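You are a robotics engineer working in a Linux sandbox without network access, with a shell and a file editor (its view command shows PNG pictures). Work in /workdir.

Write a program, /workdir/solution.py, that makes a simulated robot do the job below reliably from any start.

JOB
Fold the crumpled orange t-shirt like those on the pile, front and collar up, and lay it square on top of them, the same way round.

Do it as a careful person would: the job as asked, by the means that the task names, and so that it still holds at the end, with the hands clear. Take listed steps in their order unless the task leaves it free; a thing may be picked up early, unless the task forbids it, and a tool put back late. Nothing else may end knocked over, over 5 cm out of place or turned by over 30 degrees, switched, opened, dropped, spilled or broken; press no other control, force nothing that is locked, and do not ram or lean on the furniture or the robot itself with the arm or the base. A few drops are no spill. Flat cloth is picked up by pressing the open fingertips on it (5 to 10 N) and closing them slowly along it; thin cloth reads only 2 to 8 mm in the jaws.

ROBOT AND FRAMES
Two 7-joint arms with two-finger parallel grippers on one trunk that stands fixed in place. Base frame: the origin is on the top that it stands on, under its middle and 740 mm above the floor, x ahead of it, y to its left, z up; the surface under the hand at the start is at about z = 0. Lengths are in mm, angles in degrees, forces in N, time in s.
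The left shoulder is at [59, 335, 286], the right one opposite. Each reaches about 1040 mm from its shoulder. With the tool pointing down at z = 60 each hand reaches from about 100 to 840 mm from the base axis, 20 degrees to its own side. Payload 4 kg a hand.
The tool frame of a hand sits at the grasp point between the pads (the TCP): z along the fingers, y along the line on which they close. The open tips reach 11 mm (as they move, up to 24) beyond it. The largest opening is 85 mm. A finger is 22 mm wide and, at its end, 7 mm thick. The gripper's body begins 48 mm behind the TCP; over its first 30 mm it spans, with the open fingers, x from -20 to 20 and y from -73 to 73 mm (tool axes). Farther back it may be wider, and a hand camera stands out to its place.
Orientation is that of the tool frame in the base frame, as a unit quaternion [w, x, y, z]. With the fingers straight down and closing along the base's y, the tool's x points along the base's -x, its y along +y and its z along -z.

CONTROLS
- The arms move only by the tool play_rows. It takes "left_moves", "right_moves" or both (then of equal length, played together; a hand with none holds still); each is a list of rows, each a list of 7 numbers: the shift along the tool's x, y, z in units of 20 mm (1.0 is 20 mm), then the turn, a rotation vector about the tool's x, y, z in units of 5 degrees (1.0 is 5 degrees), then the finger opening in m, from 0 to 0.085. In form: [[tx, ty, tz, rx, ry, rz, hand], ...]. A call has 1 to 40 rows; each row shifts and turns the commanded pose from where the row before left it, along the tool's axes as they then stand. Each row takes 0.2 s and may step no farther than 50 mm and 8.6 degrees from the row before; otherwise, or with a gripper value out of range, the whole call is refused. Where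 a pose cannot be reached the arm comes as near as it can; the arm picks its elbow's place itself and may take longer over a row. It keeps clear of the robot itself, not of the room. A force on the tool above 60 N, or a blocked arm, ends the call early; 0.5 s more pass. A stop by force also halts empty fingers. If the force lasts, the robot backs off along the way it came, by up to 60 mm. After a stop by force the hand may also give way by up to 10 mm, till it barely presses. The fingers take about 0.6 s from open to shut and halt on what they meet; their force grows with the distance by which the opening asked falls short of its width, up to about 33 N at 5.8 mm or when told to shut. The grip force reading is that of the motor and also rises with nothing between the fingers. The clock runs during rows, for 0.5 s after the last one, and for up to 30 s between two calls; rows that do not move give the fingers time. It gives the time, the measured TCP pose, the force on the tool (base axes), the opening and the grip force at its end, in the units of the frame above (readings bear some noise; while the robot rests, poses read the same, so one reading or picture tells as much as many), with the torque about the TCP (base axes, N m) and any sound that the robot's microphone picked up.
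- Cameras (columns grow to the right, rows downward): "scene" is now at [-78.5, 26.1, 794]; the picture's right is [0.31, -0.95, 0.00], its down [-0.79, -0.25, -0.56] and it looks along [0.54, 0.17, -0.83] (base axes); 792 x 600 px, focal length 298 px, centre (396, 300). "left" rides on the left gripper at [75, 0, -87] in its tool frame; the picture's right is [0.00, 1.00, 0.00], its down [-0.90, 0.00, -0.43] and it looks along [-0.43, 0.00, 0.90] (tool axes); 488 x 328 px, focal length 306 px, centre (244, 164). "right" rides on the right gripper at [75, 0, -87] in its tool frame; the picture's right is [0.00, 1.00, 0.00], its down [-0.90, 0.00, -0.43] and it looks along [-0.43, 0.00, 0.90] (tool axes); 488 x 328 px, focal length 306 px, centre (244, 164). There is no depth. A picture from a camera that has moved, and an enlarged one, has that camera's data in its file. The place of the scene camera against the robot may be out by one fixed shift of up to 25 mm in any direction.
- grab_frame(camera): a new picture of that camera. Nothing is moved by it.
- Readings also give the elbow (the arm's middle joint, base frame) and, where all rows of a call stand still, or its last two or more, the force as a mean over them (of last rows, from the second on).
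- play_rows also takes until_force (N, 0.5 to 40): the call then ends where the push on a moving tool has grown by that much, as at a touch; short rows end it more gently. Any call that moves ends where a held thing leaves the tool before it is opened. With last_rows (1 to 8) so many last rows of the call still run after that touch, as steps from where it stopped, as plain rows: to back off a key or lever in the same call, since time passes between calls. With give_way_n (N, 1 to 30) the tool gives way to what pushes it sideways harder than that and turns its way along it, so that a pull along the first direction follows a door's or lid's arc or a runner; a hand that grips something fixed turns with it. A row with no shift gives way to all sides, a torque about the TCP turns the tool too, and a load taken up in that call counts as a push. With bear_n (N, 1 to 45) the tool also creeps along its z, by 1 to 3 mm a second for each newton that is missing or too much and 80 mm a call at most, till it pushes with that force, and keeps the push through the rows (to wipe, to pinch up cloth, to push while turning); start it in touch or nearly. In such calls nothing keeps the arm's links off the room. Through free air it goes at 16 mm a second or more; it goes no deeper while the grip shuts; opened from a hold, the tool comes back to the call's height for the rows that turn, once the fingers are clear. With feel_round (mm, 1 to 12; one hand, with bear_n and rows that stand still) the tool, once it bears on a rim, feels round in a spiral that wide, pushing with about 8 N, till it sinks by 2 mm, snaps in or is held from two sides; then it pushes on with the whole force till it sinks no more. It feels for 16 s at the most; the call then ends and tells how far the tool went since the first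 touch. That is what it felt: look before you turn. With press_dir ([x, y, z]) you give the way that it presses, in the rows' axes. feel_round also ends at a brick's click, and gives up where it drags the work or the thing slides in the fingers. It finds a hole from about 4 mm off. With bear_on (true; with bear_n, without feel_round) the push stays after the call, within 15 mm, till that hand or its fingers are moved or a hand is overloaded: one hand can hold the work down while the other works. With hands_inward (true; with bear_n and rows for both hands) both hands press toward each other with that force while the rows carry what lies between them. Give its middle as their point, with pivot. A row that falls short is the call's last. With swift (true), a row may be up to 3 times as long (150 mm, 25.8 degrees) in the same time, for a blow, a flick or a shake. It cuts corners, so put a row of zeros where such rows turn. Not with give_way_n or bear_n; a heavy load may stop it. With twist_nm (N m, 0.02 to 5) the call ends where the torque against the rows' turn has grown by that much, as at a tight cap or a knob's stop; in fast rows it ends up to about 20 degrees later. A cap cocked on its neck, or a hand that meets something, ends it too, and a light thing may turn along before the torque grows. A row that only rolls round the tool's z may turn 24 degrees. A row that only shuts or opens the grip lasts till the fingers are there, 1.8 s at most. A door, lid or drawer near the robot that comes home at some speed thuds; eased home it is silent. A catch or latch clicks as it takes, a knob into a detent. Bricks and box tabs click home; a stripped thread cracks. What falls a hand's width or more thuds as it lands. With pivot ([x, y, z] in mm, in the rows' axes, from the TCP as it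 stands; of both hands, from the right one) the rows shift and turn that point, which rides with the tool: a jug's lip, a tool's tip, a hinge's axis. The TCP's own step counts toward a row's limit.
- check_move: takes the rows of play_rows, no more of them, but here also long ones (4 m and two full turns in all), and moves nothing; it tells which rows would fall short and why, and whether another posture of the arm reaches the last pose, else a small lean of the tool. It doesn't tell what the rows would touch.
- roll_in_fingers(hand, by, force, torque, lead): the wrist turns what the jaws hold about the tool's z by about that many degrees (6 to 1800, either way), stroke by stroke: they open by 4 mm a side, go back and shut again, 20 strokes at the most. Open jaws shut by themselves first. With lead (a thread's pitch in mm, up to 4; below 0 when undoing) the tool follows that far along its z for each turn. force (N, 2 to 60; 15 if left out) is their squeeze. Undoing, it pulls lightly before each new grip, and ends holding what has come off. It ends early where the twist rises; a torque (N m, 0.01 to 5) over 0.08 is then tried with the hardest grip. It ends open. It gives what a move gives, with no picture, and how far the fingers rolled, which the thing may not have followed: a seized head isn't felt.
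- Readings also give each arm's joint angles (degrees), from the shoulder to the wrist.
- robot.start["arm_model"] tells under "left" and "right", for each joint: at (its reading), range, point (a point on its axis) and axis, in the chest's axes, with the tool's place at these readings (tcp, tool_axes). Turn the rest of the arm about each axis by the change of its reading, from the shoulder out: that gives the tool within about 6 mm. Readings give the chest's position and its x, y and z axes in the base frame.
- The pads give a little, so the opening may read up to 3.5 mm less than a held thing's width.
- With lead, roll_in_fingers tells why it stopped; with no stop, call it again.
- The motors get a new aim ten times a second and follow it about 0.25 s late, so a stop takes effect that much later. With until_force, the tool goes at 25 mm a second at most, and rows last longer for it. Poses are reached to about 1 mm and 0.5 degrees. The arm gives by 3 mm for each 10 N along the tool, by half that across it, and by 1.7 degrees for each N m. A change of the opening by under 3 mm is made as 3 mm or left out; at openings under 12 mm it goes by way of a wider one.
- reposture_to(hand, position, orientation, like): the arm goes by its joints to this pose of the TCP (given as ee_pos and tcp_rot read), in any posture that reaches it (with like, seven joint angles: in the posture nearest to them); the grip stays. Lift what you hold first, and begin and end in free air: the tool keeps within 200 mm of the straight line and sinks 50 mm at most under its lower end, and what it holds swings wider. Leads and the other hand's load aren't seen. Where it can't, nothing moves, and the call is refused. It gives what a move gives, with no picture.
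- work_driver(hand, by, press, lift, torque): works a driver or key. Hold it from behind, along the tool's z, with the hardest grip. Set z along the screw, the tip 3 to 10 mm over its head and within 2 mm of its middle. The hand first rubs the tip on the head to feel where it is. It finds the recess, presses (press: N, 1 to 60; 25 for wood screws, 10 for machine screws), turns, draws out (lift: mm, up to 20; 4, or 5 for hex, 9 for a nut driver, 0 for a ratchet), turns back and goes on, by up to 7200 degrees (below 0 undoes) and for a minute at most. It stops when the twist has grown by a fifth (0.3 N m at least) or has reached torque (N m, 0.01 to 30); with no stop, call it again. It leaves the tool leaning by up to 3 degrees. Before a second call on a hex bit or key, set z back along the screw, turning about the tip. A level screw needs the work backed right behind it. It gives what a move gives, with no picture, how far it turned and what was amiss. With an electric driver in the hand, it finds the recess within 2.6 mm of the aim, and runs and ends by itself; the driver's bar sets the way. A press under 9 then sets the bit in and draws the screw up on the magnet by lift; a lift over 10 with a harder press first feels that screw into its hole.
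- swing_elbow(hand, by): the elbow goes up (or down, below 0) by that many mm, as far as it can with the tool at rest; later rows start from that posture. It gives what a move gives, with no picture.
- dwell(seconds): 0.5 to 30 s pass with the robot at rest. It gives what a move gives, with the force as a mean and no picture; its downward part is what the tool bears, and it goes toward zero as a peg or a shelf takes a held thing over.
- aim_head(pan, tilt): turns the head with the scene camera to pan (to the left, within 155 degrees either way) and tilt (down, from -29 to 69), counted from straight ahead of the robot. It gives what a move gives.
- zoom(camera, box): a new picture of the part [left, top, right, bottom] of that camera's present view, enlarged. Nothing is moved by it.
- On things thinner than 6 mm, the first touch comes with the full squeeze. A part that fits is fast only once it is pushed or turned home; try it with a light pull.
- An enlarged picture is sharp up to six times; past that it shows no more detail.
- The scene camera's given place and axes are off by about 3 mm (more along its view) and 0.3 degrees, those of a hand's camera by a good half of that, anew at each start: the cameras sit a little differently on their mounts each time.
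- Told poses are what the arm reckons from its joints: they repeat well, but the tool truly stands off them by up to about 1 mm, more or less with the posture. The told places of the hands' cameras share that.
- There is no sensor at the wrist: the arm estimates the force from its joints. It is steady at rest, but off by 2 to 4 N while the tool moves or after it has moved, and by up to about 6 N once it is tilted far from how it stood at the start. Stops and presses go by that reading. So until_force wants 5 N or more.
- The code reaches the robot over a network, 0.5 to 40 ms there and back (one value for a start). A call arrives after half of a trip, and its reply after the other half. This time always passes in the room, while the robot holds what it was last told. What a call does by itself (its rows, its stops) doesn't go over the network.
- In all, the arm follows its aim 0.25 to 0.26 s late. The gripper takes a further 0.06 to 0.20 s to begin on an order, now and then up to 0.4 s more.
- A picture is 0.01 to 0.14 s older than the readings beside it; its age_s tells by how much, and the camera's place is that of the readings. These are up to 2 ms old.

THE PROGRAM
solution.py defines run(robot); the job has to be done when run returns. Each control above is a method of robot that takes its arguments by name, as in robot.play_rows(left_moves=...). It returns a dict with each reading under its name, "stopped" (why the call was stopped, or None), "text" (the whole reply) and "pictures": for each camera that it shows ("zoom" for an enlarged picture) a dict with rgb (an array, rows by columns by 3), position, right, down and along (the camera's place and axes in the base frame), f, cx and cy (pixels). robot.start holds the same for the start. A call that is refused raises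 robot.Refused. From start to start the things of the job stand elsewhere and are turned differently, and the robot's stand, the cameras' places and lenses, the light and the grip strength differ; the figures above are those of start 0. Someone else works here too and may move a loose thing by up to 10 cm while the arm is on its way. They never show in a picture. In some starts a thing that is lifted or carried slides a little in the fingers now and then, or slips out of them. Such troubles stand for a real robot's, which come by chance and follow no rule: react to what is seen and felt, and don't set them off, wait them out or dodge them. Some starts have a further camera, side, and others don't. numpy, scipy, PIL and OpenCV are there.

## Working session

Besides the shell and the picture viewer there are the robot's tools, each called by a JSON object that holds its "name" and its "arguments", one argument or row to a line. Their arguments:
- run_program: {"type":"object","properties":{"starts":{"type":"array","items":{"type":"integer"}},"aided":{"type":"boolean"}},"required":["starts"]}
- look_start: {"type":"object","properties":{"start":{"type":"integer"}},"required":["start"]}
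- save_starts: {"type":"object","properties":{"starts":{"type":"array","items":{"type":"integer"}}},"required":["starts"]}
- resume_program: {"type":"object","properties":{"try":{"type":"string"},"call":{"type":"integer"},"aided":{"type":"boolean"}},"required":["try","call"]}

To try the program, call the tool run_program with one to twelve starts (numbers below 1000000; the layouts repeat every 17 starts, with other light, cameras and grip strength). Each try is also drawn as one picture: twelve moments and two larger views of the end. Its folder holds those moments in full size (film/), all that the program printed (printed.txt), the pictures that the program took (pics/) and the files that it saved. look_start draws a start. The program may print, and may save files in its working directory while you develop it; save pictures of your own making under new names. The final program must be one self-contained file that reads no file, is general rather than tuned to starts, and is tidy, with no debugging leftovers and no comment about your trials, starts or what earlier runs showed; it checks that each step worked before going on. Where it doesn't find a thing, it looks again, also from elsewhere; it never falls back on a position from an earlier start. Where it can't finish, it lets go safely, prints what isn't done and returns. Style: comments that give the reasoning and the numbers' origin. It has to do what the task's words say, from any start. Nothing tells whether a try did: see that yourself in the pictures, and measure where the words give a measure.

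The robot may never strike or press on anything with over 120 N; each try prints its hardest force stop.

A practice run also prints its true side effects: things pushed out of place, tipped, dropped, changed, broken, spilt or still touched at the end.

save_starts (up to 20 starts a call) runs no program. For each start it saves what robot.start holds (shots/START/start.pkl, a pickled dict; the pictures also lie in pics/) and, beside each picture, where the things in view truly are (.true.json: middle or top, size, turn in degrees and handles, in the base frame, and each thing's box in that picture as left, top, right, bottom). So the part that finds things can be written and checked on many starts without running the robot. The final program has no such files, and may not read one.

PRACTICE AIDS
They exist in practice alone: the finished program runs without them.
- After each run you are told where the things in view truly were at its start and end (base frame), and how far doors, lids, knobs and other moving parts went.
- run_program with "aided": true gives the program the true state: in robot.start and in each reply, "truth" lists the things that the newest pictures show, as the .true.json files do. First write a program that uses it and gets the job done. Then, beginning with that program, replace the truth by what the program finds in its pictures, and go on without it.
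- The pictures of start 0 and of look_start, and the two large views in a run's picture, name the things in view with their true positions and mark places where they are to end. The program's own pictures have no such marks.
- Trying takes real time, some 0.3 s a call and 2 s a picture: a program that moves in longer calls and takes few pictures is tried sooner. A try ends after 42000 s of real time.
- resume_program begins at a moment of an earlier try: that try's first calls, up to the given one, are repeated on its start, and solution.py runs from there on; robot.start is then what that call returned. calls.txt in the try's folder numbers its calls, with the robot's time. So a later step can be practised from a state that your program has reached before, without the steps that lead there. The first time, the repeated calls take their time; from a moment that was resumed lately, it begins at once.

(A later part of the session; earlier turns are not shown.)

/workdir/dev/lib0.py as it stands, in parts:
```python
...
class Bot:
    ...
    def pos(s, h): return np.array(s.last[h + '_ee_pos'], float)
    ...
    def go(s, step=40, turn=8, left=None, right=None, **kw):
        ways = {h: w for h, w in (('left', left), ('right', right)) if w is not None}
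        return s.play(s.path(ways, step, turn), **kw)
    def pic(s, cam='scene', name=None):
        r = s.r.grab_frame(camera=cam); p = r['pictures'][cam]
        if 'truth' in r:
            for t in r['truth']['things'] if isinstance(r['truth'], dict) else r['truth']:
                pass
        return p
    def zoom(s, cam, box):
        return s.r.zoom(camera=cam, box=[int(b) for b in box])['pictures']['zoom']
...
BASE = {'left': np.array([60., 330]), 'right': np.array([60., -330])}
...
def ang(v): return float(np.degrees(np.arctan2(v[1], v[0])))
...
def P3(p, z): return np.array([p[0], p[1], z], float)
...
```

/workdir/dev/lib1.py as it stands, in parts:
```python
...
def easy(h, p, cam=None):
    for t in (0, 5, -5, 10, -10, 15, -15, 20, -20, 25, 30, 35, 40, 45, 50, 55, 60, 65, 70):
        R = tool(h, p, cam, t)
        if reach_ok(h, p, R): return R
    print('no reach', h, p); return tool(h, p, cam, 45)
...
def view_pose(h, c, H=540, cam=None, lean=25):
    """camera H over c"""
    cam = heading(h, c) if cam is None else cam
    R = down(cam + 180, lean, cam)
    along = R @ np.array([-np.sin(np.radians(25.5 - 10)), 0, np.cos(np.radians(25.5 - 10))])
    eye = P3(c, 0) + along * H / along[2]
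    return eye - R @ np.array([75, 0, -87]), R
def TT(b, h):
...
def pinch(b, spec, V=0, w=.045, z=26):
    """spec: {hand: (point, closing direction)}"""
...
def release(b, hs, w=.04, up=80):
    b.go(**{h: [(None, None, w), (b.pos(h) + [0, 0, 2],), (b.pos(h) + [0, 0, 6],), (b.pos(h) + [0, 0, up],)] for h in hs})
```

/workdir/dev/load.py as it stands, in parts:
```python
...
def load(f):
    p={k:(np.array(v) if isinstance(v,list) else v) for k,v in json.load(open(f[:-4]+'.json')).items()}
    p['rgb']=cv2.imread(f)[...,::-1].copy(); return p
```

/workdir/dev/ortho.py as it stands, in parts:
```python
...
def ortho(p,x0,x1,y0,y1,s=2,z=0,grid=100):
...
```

View /workdir/dev/m.png

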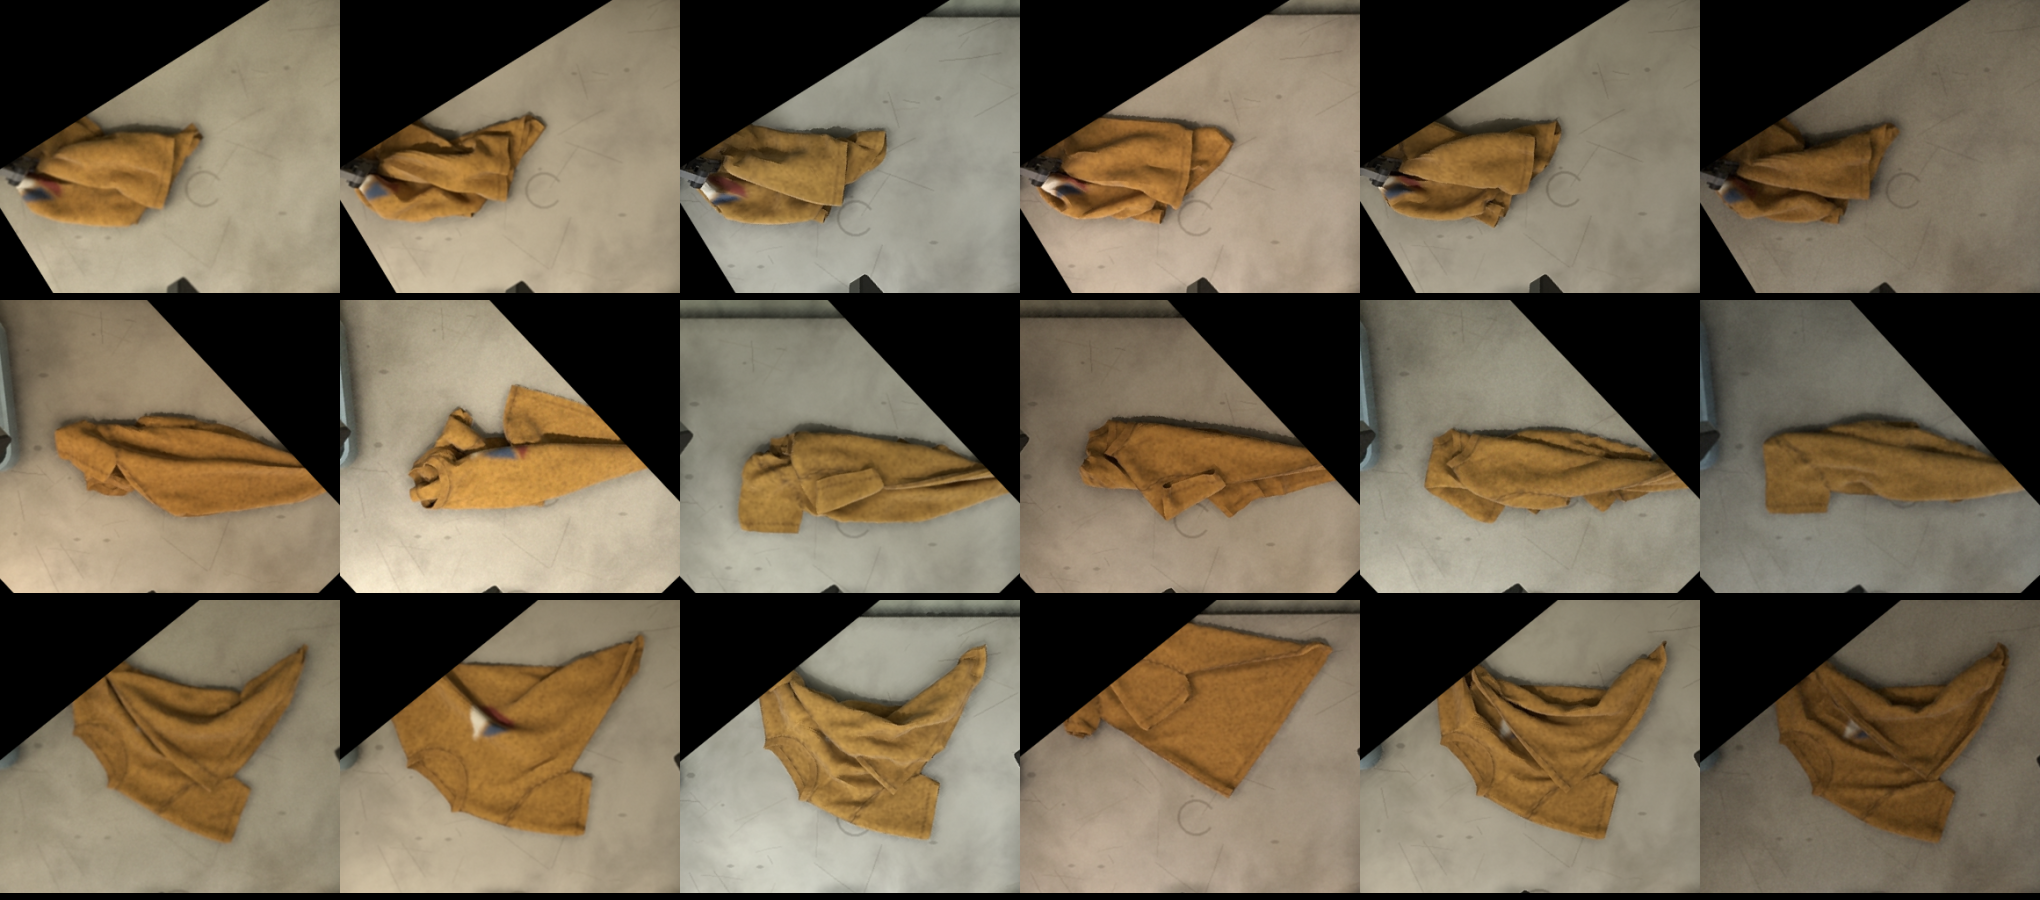

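```bash
cd /workdir; cat >> dev/lib1.py <<'E'
import builtins
_log = open('log.txt', 'w')
def print(*a, **k):
    builtins.print(*a, file=_log, flush=True)
def hv(b, h, c, H=520, cam=None, other=None):
    p, R = view_pose(h, np.array(c, float), H, cam)
    w = {h: [(p, R, .085)]}
    if other is not None:
        o = 'left' if h == 'right' else 'right'; w[o] = [(np.array(other, float), easy(o, other), .085)]
    b.go(step=48, **w); return TT(b, h)
def lay2(b, A0, A1, top, cams, step=35, low=33):
    """both hands up over A0, down to A1"""
    b.go(step=45, **{h: [(P3(b.pos(h), 110),), (P3(A0[h], top), easy(h, P3(A0[h], top), cams[h])), (None,)] for h in A0})
    TT(b, 'left'); b.pic('scene')
    b.go(step=step, **{h: [(P3(A1[h], low), easy(h, P3(A1[h], low), cams[h]))] for h in A0})
E
cat > dev/e5.py <<'E'
def run(robot):
    b = Bot(robot)
    t = TT(b, 'right'); K = np.array(t['own_corners'])[:, :2]; m = np.array(t['centre'][:2])
    held = {'left': 1, 'right': 0}
    ax = K[1] - K[0]; ax /= np.linalg.norm(ax); up = np.array([ax[1], -ax[0]])
    pinch(b, {h: (K[i] + up * 6 + ax * (12 if i == 0 else -12), ang(up)) for h, i in held.items()}, 0)
    s = np.linalg.norm(b.pos('left') - b.pos('right')) / 2
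    lay2(b, {'left': (540, s), 'right': (540, -s)}, {'left': (200, s), 'right': (200, -s)}, 440, {'left': -90, 'right': 90})
    release(b, BASE)
    hv(b, 'right', (400, 0), 560, 0, (300, 380, 300)); b.pic('scene')
    b.zoom('right', [60, 0, 430, 260])
E
cat dev/lib0.py dev/kin.py dev/lib1.py dev/e5.py > solution.py; tail -2 runs/009_start11/calls.txt
```

```text
34 93.6 s grab_frame
35 93.6 s grab_frame
```

{"name": "resume_program", "arguments": {
  "try": "009_start11",
  "call": 35,
  "aided": true
}}

```text
start 11: the program ran to its end; ended at 113 s after 12 calls; force stops 0; side effects: none; picture: runs/010_start11/film.png
truly, at the start (base frame, mm): small t-shirt middle [142.0, -131.0, 24.0], its own corners (two of the hem, then the upper outer ends) [[150.0, -65.0, 1.0], [63.0, -131.0, 1.0], [192.0, -173.0, 1.0], [89.0, -117.0, 11.0]], the middle of its top edge [182.0, -124.0, 2.0], 22% lying open; folded small t-shirt middle [129.0, -555.0, 31.0], turned -89.0 degrees; folded small t-shirt middle [128.0, -563.0, 10.0], turned -91.0 degrees
truly, at the end (base frame, mm): small t-shirt middle [370.0, 0.0, 6.0], its own corners (two of the hem, then the upper outer ends) [[172.0, -157.0, 3.0], [188.0, 157.0, 9.0], [481.0, 185.0, 4.0], [459.0, -187.0, 2.0]], the middle of its top edge [547.0, 5.0, 4.0], 83% lying open; shallow wash basket middle [459.0, 347.0, 28.0], turned -83.0 degrees
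```

```bash
cd /workdir; ls; ls runs runs/010_start11 runs/010_start11/pics; cat runs/010_start11/log.txt; cat dev/lib0.py dev/kin.py dev/lib1.py
```

```text
dev
pics
runs
shots
solution.py
start0
runs:
002_start1
003_start0
004_start0
004_start3
004_start6
005_start0
005_start2
009_start11
009_start2
009_start26
009_start28
009_start36
009_start43
009_start45
009_start53
009_start9
010_start11

runs/010_start11:
calls.txt
film
film.png
log.txt
pics
printed.txt
solution.py

runs/010_start11/pics:
049_scene.json
049_scene.png
050_right.json
050_right.png
055_left.json
055_left.png
056_scene.json
056_scene.png
061_right.json
061_right.png
062_scene.json
062_scene.png
063_zoom.json
063_zoom.png
   own [[243, -187, 13], [291, 118, 11], [583, 169, 19], [556, -296, 4]] neck [492.0, -68.0, 13.0] open 0.73 top 27.0
[5s t=97.9] play 16  [295, 104, 26] F[1, 0, 0] o45.1 g0 | [252, -177, 26] F[-1, -2, 3] o45.1 g0
[16s t=99.5] play 2  [296, 104, 26] F[2, -1, 7] o2.8 g34 | [253, -175, 27] F[0, -1, 7] o2.8 g34
[41s t=102.8] play 13 stopped in row 13 (left hand): the arm was blocked (forearm on somethi [540, 142, 433] F[0, -3, 0] o2.8 g34 | [541, -146, 436] F[-1, -2, 0] o2.8 g34
   own [[540, -164, 413], [540, 153, 417], [536, 168, 61], [537, -168, 80]] neck [559.0, -1.0, 12.0] open 0.13 top 429.0
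[75s t=107.3] play 16  [202, 141, 32] F[0, 1, 1] o2.8 g34 | [199, -141, 34] F[0, 0, 0] o2.8 g34
[87s t=110.0] play 5  [202, 142, 112] F[0, 0, -1] o39.5 g0 | [198, -141, 113] F[0, -2, -1] o39.5 g0
[89s t=113.1] play 13  [299, 379, 301] F[0, -1, 0] o84.8 g0 | [276, 0, 450] F[0, -1, 0] o85.1 g0
   own [[172, -157, 3], [188, 157, 9], [481, 185, 4], [459, -187, 2]] neck [547.0, 5.0, 4.0] open 0.83 top 37.0
import time, pickle
import numpy as np, cv2
from scipy.spatial.transform import Rotation as Rot, Slerp

def quat_R(q):
    return Rot.from_quat([q[1], q[2], q[3], q[0]]).as_matrix()
def R_quat(R):
    q = Rot.from_matrix(R).as_quat(); return [float(q[3]), float(q[0]), float(q[1]), float(q[2])]
def down(yaw=0., tilt=0., tilt_dir=0.):
    """fingers down, camera side (tool x) toward yaw+180; then the fingers swung by tilt toward tilt_dir"""
    R = Rot.from_euler('z', yaw, degrees=True).as_matrix() @ np.diag([-1., 1, -1])
    a = np.radians(tilt_dir)
    return Rot.from_rotvec(np.radians(tilt) * np.array([np.sin(a), -np.cos(a), 0])).as_matrix() @ R
class Bot:
    def __init__(s, robot):
        s.r = robot; s.last = robot.start; s.n = 0
        s.open = {h: (0.085 if s.last[h + '_opening'] > 80 else 0. if s.last[h+'_opening']<15 else s.last[h+'_opening']/1000) for h in ('left', 'right')}
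        s.t0 = time.time()
    def pos(s, h): return np.array(s.last[h + '_ee_pos'], float)
    def rot(s, h): return quat_R(s.last[h + '_tcp_rot'])
    def note(s, r, what):
        s.last = r
        print(f"[{time.time()-s.t0:.0f}s t={r['t']}] {what} stop={r['stopped']}", ' | '.join(
            f"{h[0]} {[round(x) for x in r[h+'_ee_pos']]} F{r[h+'_contact_force']} o{r[h+'_opening']} g{r[h+'_finger_force']} q{[round(x) for x in r.get(h+'_joint angles',[])]}" for h in ('left', 'right')), flush=True)
    def truth(s):
        for t in s.last.get('truth', []) or []:
            print('   truth', t)
    def rows(s, h, poses):
        p, R = s.pos(h), s.rot(h); out = []
        for q, Q, o in poses:
            out.append([*map(float, R.T @ (q - p) / 20), *map(float, Rot.from_matrix(R.T @ Q).as_rotvec(degrees=True) / 5), float(o)])
            p, R = q, Q
        return out
    def path(s, ways, step=40, turn=8):
        """ways: {hand: [(pos, R, opening), ...]} same length; None keeps"""
        cur = {h: (s.pos(h), s.rot(h), s.open[h]) for h in ways}
        out = {h: [] for h in ways}
        for i in range(len(next(iter(ways.values())))):
            nxt = {}; n = 1
            for h in ways:
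                w = list(ways[h][i]) + [None] * 3
                p = cur[h][0] if w[0] is None else np.array(w[0], float)
                R = cur[h][1] if w[1] is None else w[1]
                o = cur[h][2] if w[2] is None else w[2]
                nxt[h] = p, R, o
                n = max(n, int(np.ceil(np.linalg.norm(p - cur[h][0]) / step)), int(np.ceil(np.degrees(Rot.from_matrix(cur[h][1].T @ R).magnitude()) / turn)))
            for h in ways:
                rv = Rot.from_matrix(cur[h][1].T @ nxt[h][1]).as_rotvec()
                for k in range(1, n + 1):
                    out[h].append((cur[h][0] + (nxt[h][0] - cur[h][0]) * k / n, cur[h][1] @ Rot.from_rotvec(rv * k / n).as_matrix(), nxt[h][2]))
            cur = nxt
        return out
    def play(s, poses, **kw):
        n = len(next(iter(poses.values())))
        for i in range(0, n, 40):
            r = s.r.play_rows(**{h + '_moves': s.rows(h, poses[h][i:i + 40]) for h in poses}, **kw)
            for h in poses: s.open[h] = poses[h][i:i + 40][-1][2]
            s.note(r, f'play {len(poses[h][i:i+40])}')
            if r['stopped']: break
        return r
    def go(s, step=40, turn=8, left=None, right=None, **kw):
        ways = {h: w for h, w in (('left', left), ('right', right)) if w is not None}
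        return s.play(s.path(ways, step, turn), **kw)
    def pic(s, cam='scene', name=None):
        r = s.r.grab_frame(camera=cam); p = r['pictures'][cam]
        if 'truth' in r:
            for t in r['truth']['things'] if isinstance(r['truth'], dict) else r['truth']:
                pass
        return p
    def zoom(s, cam, box):
        return s.r.zoom(camera=cam, box=[int(b) for b in box])['pictures']['zoom']
def proj(p, P):
    d = np.asarray(P, float) - p['position']; z = d @ p['along']
    return np.stack([p['cx'] + p['f'] * (d @ p['right']) / z, p['cy'] + p['f'] * (d @ p['down']) / z], -1)
def unproj(p, uv, z=0.):
    uv = np.asarray(uv, float)
    d = p['along'] + ((uv[..., :1] - p['cx']) * p['right'] + (uv[..., 1:] - p['cy']) * p['down']) / p['f']
    return p['position'] + d * (z - p['position'][2]) / d[..., 2:]
BASE = {'left': np.array([60., 330]), 'right': np.array([60., -330])}
def unit(a): return np.array([np.cos(np.radians(a)), np.sin(np.radians(a))])
def ang(v): return float(np.degrees(np.arctan2(v[1], v[0])))
def wrap(a, m=360): return (a + m / 2) % m - m / 2
def heading(h, p): return ang(np.array(p[:2]) - BASE[h])
def tool(h, p, cam=None, tilt=0., tdir=None):
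    """cam: direction in which the hand camera stands out (default: outward)"""
    hd = heading(h, p)
    return down((hd if cam is None else cam) + 180, tilt, hd if tdir is None else tdir)
def cam_for(h, p, close_dir):
    hd = heading(h, p)
    return hd + wrap(close_dir + 90 - hd, 180)
def orange(rgb):
    f = cv2.GaussianBlur(rgb, (0, 0), 1).astype('f') + 1
    r, g, b = f[..., 0], f[..., 1], f[..., 2]
    return ((r - b) / r > .55) & (g / r > .42) & (g / r < .78) & (r > 25)
def P3(p, z): return np.array([p[0], p[1], z], float)
def UV(u, v): return np.array([u - v, u + v]) / np.sqrt(2)
def T(b):
    r = b.r.grab_frame(camera='scene')
    for t in r['truth']:
        if t['name'] == 'small t-shirt':
            print('   own', t['own_corners'], 'neck', t['neck'], 'open', t['lies_open'], 'top', t['top_z']); return t
def turn_to(b, ways):
    """roll the wrists the way their joints allow"""
    poses = {}
    for h, cam in ways.items():
        p, R = b.pos(h), b.rot(h); hd = heading(h, p)
        a0 = wrap(ang(R[:, 0]) - hd); a1 = wrap(cam - hd)
        poses[h] = (p, R, a1 - a0)
    n = max(int(abs(v[2]) // 22) + 1 for v in poses.values())
    b.play({h: [(p, Rot.from_euler('z', d * k / n, degrees=True).as_matrix() @ R, b.open[h]) for k in range(1, n + 1)] for h, (p, R, d) in poses.items()})
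import numpy as np
from scipy.spatial.transform import Rotation as Rot
def rodr(a, t):
    K = np.array([[0, -a[2], a[1]], [a[2], 0, -a[0]], [-a[1], a[0], 0]])
    return np.eye(3) + np.sin(t) * K + (1 - np.cos(t)) * K @ K
class Arm:
    def __init__(s, start, h):
        m = start['arm_model'][h]; c = np.array(start['chest position'])
        s.q0 = np.array(m['at']); s.lim = np.array(m['range'])
        s.pt = np.array(m['point']) + c; s.ax = np.array(m['axis']); s.ax /= np.linalg.norm(s.ax, axis=1)[:, None]
        s.tcp = np.array(m['tcp']) + c; s.R = np.array(m['tool_axes']).T
    def fk(s, q):
        R = np.eye(3); t = np.zeros(3); P = []; A = []
        for i in range(7):
            P.append(R @ s.pt[i] + t); A.append(R @ s.ax[i])
            r = rodr(s.ax[i], np.radians(q[i] - s.q0[i]))
            t = t + R @ (s.pt[i] - r @ s.pt[i]); R = R @ r
        return R @ s.tcp + t, R @ s.R, np.array(P), np.array(A)
    def ik(s, p, Q, q, it=60, pull=0.3):
        q = np.array(q, float)
        for k in range(it):
            x, R, P, A = s.fk(q)
            e = np.r_[(p - x) / 300, Rot.from_matrix(Q @ R.T).as_rotvec()]
            J = np.vstack([np.cross(A, x - P).T / 300, A.T])
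            Ji = J.T @ np.linalg.inv(J @ J.T + 1e-3 * np.eye(6))
            g = np.zeros(7); g[2] = -np.radians(q[2]) * pull
            d = Ji @ e + (np.eye(7) - Ji @ J) @ g * (k < it - 10)
            d *= min(1, .3 / (np.abs(d).max() + 1e-9))
            q = np.clip(q + np.degrees(d), s.lim[:, 0], s.lim[:, 1])
        x, R, P, A = s.fk(q)
        return q, np.linalg.norm(p - x), np.degrees(Rot.from_matrix(Q @ R.T).magnitude()), P
def reach_ok(h, p, R):
    """planar model of the arm: wrist distance and wrist bend"""
    w = np.asarray(p) - 310 * R[:, 2] - P3(BASE[h], 286)
    D = np.linalg.norm(w)
    if not 262 < D < 722: return False
    r = np.hypot(w[0], w[1])
    if r < 60: return False
    up = np.arctan2(w[2], r) - np.arccos((314 ** 2 + D ** 2 - 421 ** 2) / (2 * 314 * D))
    fore = np.array([w[0] / r * np.cos(up), w[1] / r * np.cos(up), np.sin(up)])
    return fore @ R[:, 2] > np.cos(np.radians(110))
def easy(h, p, cam=None):
    for t in (0, 5, -5, 10, -10, 15, -15, 20, -20, 25, 30, 35, 40, 45, 50, 55, 60, 65, 70):
        R = tool(h, p, cam, t)
        if reach_ok(h, p, R): return R
    print('no reach', h, p); return tool(h, p, cam, 45)
def neutral(b, A, h, p, R):
    sg = -1 if h == 'left' else 1
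    q = A[h].ik(np.array(p, float), R, [sg * heading(h, p), 20, 0, 90, 0, 60, 0])[0]
    r = b.r.reposture_to(hand=h, position=[float(x) for x in p], orientation=R_quat(R), like=[float(x) for x in q]); b.note(r, 'repost')
def view_pose(h, c, H=540, cam=None, lean=25):
    """camera H over c"""
    cam = heading(h, c) if cam is None else cam
    R = down(cam + 180, lean, cam)
    along = R @ np.array([-np.sin(np.radians(25.5 - 10)), 0, np.cos(np.radians(25.5 - 10))])
    eye = P3(c, 0) + along * H / along[2]
    return eye - R @ np.array([75, 0, -87]), R
def TT(b, h):
    r = b.r.grab_frame(camera=h)
    for t in r.get('truth', []):
        if t['name'] == 'small t-shirt':
            print('   own', np.array(t['own_corners'], int).tolist(), 'neck', t['neck'], 'open', t['lies_open'], 'top', t['top_z']); return t
    r = b.r.grab_frame(camera='scene')
    for t in r.get('truth', []):
        if t['name'] == 'small t-shirt':
            print('   own*', np.array(t['own_corners'], int).tolist(), 'neck', t['neck'], 'open', t['lies_open'], 'top', t['top_z']); return t
def cam_of(b, h): return ang(b.rot(h)[:, 0])
def short(s, r, what):
    s.last = r
    print(f"[{time.time()-s.t0:.0f}s t={r['t']}] {what} {(r['stopped'] or '')[:70]}", ' | '.join(
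        f"{[round(x) for x in r[h+'_ee_pos']]} F{[round(x) for x in r[h+'_contact_force']]} o{r[h+'_opening']} g{round(r[h+'_finger_force'])}" for h in ('left', 'right')), flush=True)
Bot.note = short
def pinch(b, spec, V=0, w=.045, z=26):
    """spec: {hand: (point, closing direction)}"""
    Rs = {h: easy(h, P3(p, 25), cam_for(h, p, c)) for h, (p, c) in spec.items()}
    b.go(step=48, **{h: [(P3(b.pos(h), max(100, b.pos(h)[2])), None, w), (P3(p, 90), Rs[h], w), (P3(p, 45),), (P3(p, z),)] for h, (p, c) in spec.items()})
    def rows(h, os, jit):
        P = b.pos(h); R = b.rot(h)
        return [(P + R[:, 0] * jit * (k % 2), R, o) for k, o in enumerate(os)]
    if V == 0: r = b.play({h: rows(h, (w, 0), 0) for h in spec}, bear_n=7)
    elif V == 1: r = b.play({h: rows(h, (w, w * .8, w * .6, w * .4, 0, 0, 0), .3) for h in spec}, bear_n=6)
    else: r = b.play({h: [(P3(spec[h][0], zz) + Rs[h][:, 0] * .3 * (k % 2), Rs[h], o) for k, (zz, o) in enumerate(((23, w), (23, w * .8), (23.5, w * .6), (24, w * .4), (25, 0), (25, 0), (25, 0)))] for h in spec})
    if r['stopped']: b.go(**{h: [(None, None, 0), (None,), (None,)] for h in spec})
def release(b, hs, w=.04, up=80):
    b.go(**{h: [(None, None, w), (b.pos(h) + [0, 0, 2],), (b.pos(h) + [0, 0, 6],), (b.pos(h) + [0, 0, up],)] for h in hs})
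import builtins
_log = open('log.txt', 'w')
def print(*a, **k):
    builtins.print(*a, file=_log, flush=True)
def hv(b, h, c, H=520, cam=None, other=None):
    p, R = view_pose(h, np.array(c, float), H, cam)
    w = {h: [(p, R, .085)]}
    if other is not None:
        o = 'left' if h == 'right' else 'right'; w[o] = [(np.array(other, float), easy(o, other), .085)]
    b.go(step=48, **w); return TT(b, h)
def lay2(b, A0, A1, top, cams, step=35, low=33):
    """both hands up over A0, down to A1"""
    b.go(step=45, **{h: [(P3(b.pos(h), 110),), (P3(A0[h], top), easy(h, P3(A0[h], top), cams[h])), (None,)] for h in A0})
    TT(b, 'left'); b.pic('scene')
    b.go(step=step, **{h: [(P3(A1[h], low), easy(h, P3(A1[h], low), cams[h]))] for h in A0})
```

```bash
cd /workdir; cat dev/e4.py dev/e5.py; cat dev/load.py dev/ortho.py dev/mont.py; cat runs/010_start11/calls.txt
```

```text
def run(robot):
    b = Bot(robot); A = {h: Arm(robot.start, h) for h in BASE}
    f = robot.start['pictures']['scene']['f']
    V = {353.9: 0, 358.3: 1, 391.6: 2, 338.0: 0, 312.3: 1, 338.5: 2, 375.7: 0, 326.9: 1, 307.0: 2}.get(f, 1); print('V', V)
    C = np.array([380., -70]); e = np.array([0, 1.]); n = np.array([1., 0])
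    S = {'left': 1, 'right': -1}; O = {'left': 'right', 'right': 'left'}
    t = [x for x in robot.start['truth'] if x['name'] == 'small t-shirt'][0]
    for h in BASE:
        p = P3(C + e * S[h] * 250, 300); neutral(b, A, h, p, tool(h, p))
    c = np.array(t['centre'][:2]) + [65, -10]
    pinch(b, {'left': (c, 0)}, V, .06, 36)
    h = 'left'; held = {}
    for k in range(2):
        o = O[h]; a = C - e * S[h] * 220 - n * 30; z = C + e * S[h] * 250 - n * 30
        away = P3(C + e * S[o] * 400 + n * 20, 300)
        top = P3(a, 520)
        b.go(step=48, **{h: [(P3(b.pos(h), 120),), (top, easy(h, top)), (None,), (P3(z, 50), easy(h, P3(z, 50)))], o: [(None,), (away, easy(o, away), .085), (None,), (None,)]})
        p, R = view_pose(o, C + e * S[o] * 60, 480)
        b.go(step=48, **{o: [(p, R, .085)]})
        t = TT(b, o); K = np.array(t['own_corners'])[:, :2]
        d = np.linalg.norm(K - z, axis=1); i = int(np.argmax(d)); print('dist', d.round(), 'take', i)
        u = (z - K[i]) / d[i]
        pinch(b, {o: (K[i] + u * 6, ang(u))}, V); held[o] = i
        if k == 0: release(b, [h]); h = o
    for k in range(3):
        # both lift, stretch, lay
        span = {1: 235, 5: 400}.get(sum(held.values()), 300 if abs(held['left'] - held['right']) == 2 else 425)
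        mid = C - n * 110
        W = {h: P3(mid + e * S[h] * span / 2, 430) for h in BASE}
        b.go(step=45, **{h: [(P3(b.pos(h) - P3(e * S[h] * 20, 0), 120),), (W[h], easy(h, W[h], 0))] for h in BASE})
        b.go(step=4, until_force=5, **{h: [(W[h] + P3(e * S[h] * 40, 0),)] for h in BASE})
        span = np.linalg.norm(b.pos('left') - b.pos('right')); print('held', held, 'span', span); span -= 8
        TT(b, 'left'); b.pic('scene')
        L = 390 if sum(held.values()) in (1, 5) else 320
        b.go(step=35, **{h: [(P3(mid - n * 110 + e * S[h] * span / 2, L), easy(h, P3(mid - n * 110 + e * S[h] * span / 2, L), 0)), (P3(C + n * 170 + e * S[h] * span / 2, 35), down(180))] for h in BASE})
        done = sum(held.values()) == 5
        release(b, BASE)
        b.go(step=48, left=[(P3(C + e * 330, 300), down(180), .085)], right=[view_pose('right', C, 520) + (.085,)])
        t = TT(b, 'right'); b.pic('scene')
        if done: break
        K = np.array(t['own_corners'])[:, :2]; m = np.array(t['centre'][:2])
        held = {'left': 2, 'right': 3} if K[2, 1] > K[3, 1] else {'left': 3, 'right': 2}
        pinch(b, {h: (K[i] + (m - K[i]) / np.linalg.norm(m - K[i]) * 6, ang(m - K[i])) for h, i in held.items()}, V)
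def run(robot):
    b = Bot(robot)
    t = TT(b, 'right'); K = np.array(t['own_corners'])[:, :2]; m = np.array(t['centre'][:2])
    held = {'left': 1, 'right': 0}
    ax = K[1] - K[0]; ax /= np.linalg.norm(ax); up = np.array([ax[1], -ax[0]])
    pinch(b, {h: (K[i] + up * 6 + ax * (12 if i == 0 else -12), ang(up)) for h, i in held.items()}, 0)
    s = np.linalg.norm(b.pos('left') - b.pos('right')) / 2
    lay2(b, {'left': (540, s), 'right': (540, -s)}, {'left': (200, s), 'right': (200, -s)}, 440, {'left': -90, 'right': 90})
    release(b, BASE)
    hv(b, 'right', (400, 0), 560, 0, (300, 380, 300)); b.pic('scene')
    b.zoom('right', [60, 0, 430, 260])
import json,cv2,numpy as np
def load(f):
    p={k:(np.array(v) if isinstance(v,list) else v) for k,v in json.load(open(f[:-4]+'.json')).items()}
    p['rgb']=cv2.imread(f)[...,::-1].copy(); return p
import numpy as np, cv2, pickle, json
def proj(p,P):
    d=np.asarray(P,float)-p['position']
    z=d@p['along']
    return np.stack([p['cx']+p['f']*(d@p['right'])/z, p['cy']+p['f']*(d@p['down'])/z],-1), z
def ortho(p,x0,x1,y0,y1,s=2,z=0,grid=100):
    xs=np.arange(x1,x0,-s); ys=np.arange(y1,y0,-s)
    X,Y=np.meshgrid(xs,ys,indexing='ij')
    uv,zz=proj(p,np.stack([X,Y,np.full(X.shape,z)],-1))
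    uv[zz<10]=-1
    im=cv2.remap(p['rgb'],uv[...,0].astype('f')-.5,uv[...,1].astype('f')-.5,cv2.INTER_LINEAR)
    if grid:
        for x in range(int(np.ceil(x0/grid))*grid,x1,grid):
            r=int((x1-x)/s); im[r%len(im),::4]=(255,255,0); cv2.putText(im,str(x),(2,r),0,.4,(255,255,0))
        for y in range(int(np.ceil(y0/grid))*grid,y1,grid):
            c=int((y1-y)/s); im[::4,c%im.shape[1]]=(255,255,0); cv2.putText(im,str(y),(c,12),0,.4,(255,255,0))
    return im
if __name__=='__main__':
    o=[]
    for k in (0,2):
        s=pickle.load(open(f'shots/{k}/start.pkl','rb'))
        o.append(ortho(s['pictures']['scene'],-600,1100,-1000,1100,2))
    cv2.imwrite('dev/o.png',np.hstack(o)[...,::-1])
import sys,cv2,numpy as np,os
def mont(files,out,cols=3,w=660,h=500):
    rows=(len(files)+cols-1)//cols
    M=np.zeros((rows*h,cols*w,3),np.uint8)
    for i,f in enumerate(files):
        im=cv2.imread(f) if isinstance(f,str) else f
        s=min(w/im.shape[1],h/im.shape[0]); im=cv2.resize(im,None,fx=s,fy=s,interpolation=cv2.INTER_AREA if s<1 else cv2.INTER_CUBIC)[:h,:w].copy()
        if isinstance(f,str): cv2.putText(im,os.path.basename(f),(4,16),0,.5,(0,255,255),1)
        M[i//cols*h:i//cols*h+im.shape[0],i%cols*w:i%cols*w+im.shape[1]]=im
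    cv2.imwrite(out,M)
if __name__=='__main__':
    c=int(sys.argv[1]); w=int(sys.argv[2])
    mont(sys.argv[3:],'/workdir/dev/m.png',c,w,int(w*.76))
1 7.7 s reposture_to
2 15.7 s reposture_to
3 19.1 s play_rows
4 22.7 s play_rows
5 28.6 s play_rows
6 30.9 s play_rows
7 30.9 s grab_frame
8 33.9 s play_rows
9 35.4 s play_rows
10 37.2 s play_rows
11 43.5 s play_rows
12 45.6 s play_rows
13 45.6 s grab_frame
14 49.1 s play_rows
15 54.8 s play_rows
16 58.2 s play_rows
17 61.7 s play_rows
18 61.7 s grab_frame
19 61.7 s grab_frame
20 66.2 s play_rows
21 68.9 s play_rows
22 71.9 s play_rows
23 71.9 s grab_frame
24 72.0 s grab_frame
25 75.7 s play_rows
26 77.0 s play_rows
27 81.3 s play_rows
28 84.1 s play_rows
29 84.1 s grab_frame
30 84.1 s grab_frame
31 88.6 s play_rows
32 90.5 s play_rows
33 93.6 s play_rows
34 93.6 s grab_frame
35 93.6 s grab_frame
36 93.7 s grab_frame
37 97.9 s play_rows
38 99.5 s play_rows
39 102.8 s play_rows
40 102.8 s grab_frame
41 102.8 s grab_frame
42 107.3 s play_rows
43 110.0 s play_rows
44 113.1 s play_rows
45 113.1 s grab_frame
46 113.1 s grab_frame
47 113.1 s zoom
```

View /workdir/runs/010_start11/film.png

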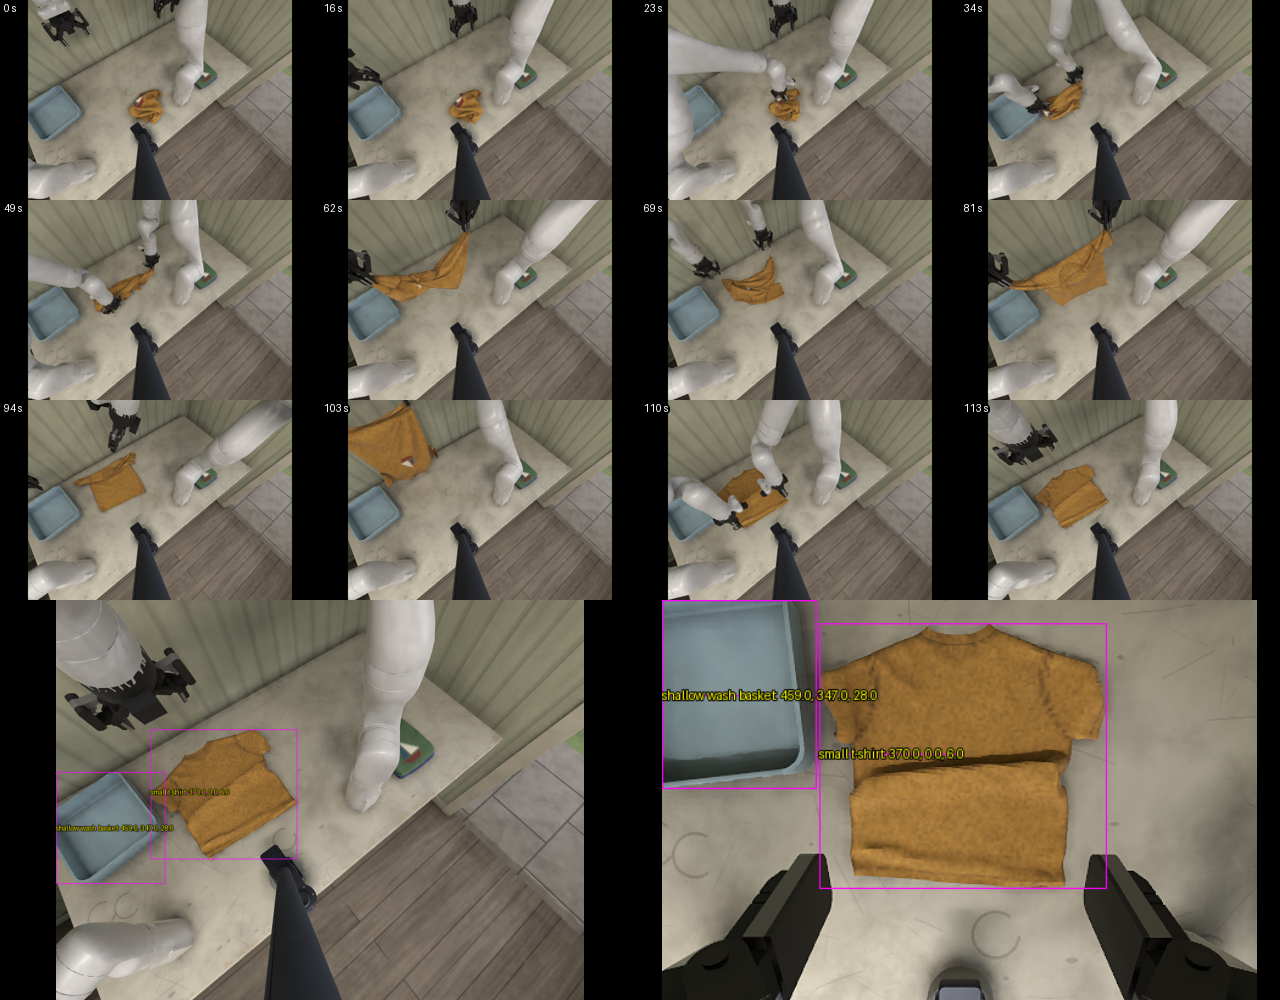

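View /workdir/runs/010_start11/pics/063_zoom.png

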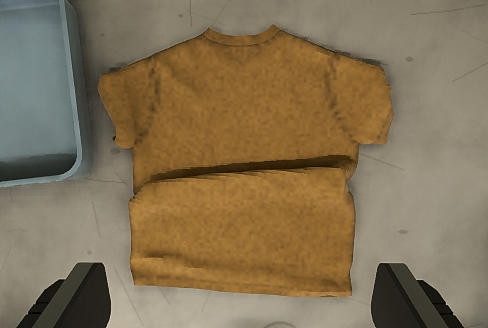

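```bash
cd /workdir/dev; cat > t1.py <<'E'
from load import load; from ortho import ortho; import cv2, numpy as np
p=load('../runs/010_start11/pics/063_zoom.png')
im=ortho(p,100,620,-280,280,.6,4,50)
cv2.imwrite('o.png',im[...,::-1])
E
python3 t1.py; python3 mont.py 2 700 ../runs/010_start11/pics/056_scene.png ../runs/010_start11/pics/050_right.png ../runs/010_start11/pics/055_left.png ../runs/010_start11/pics/062_scene.png
```

```text
(no output)
```

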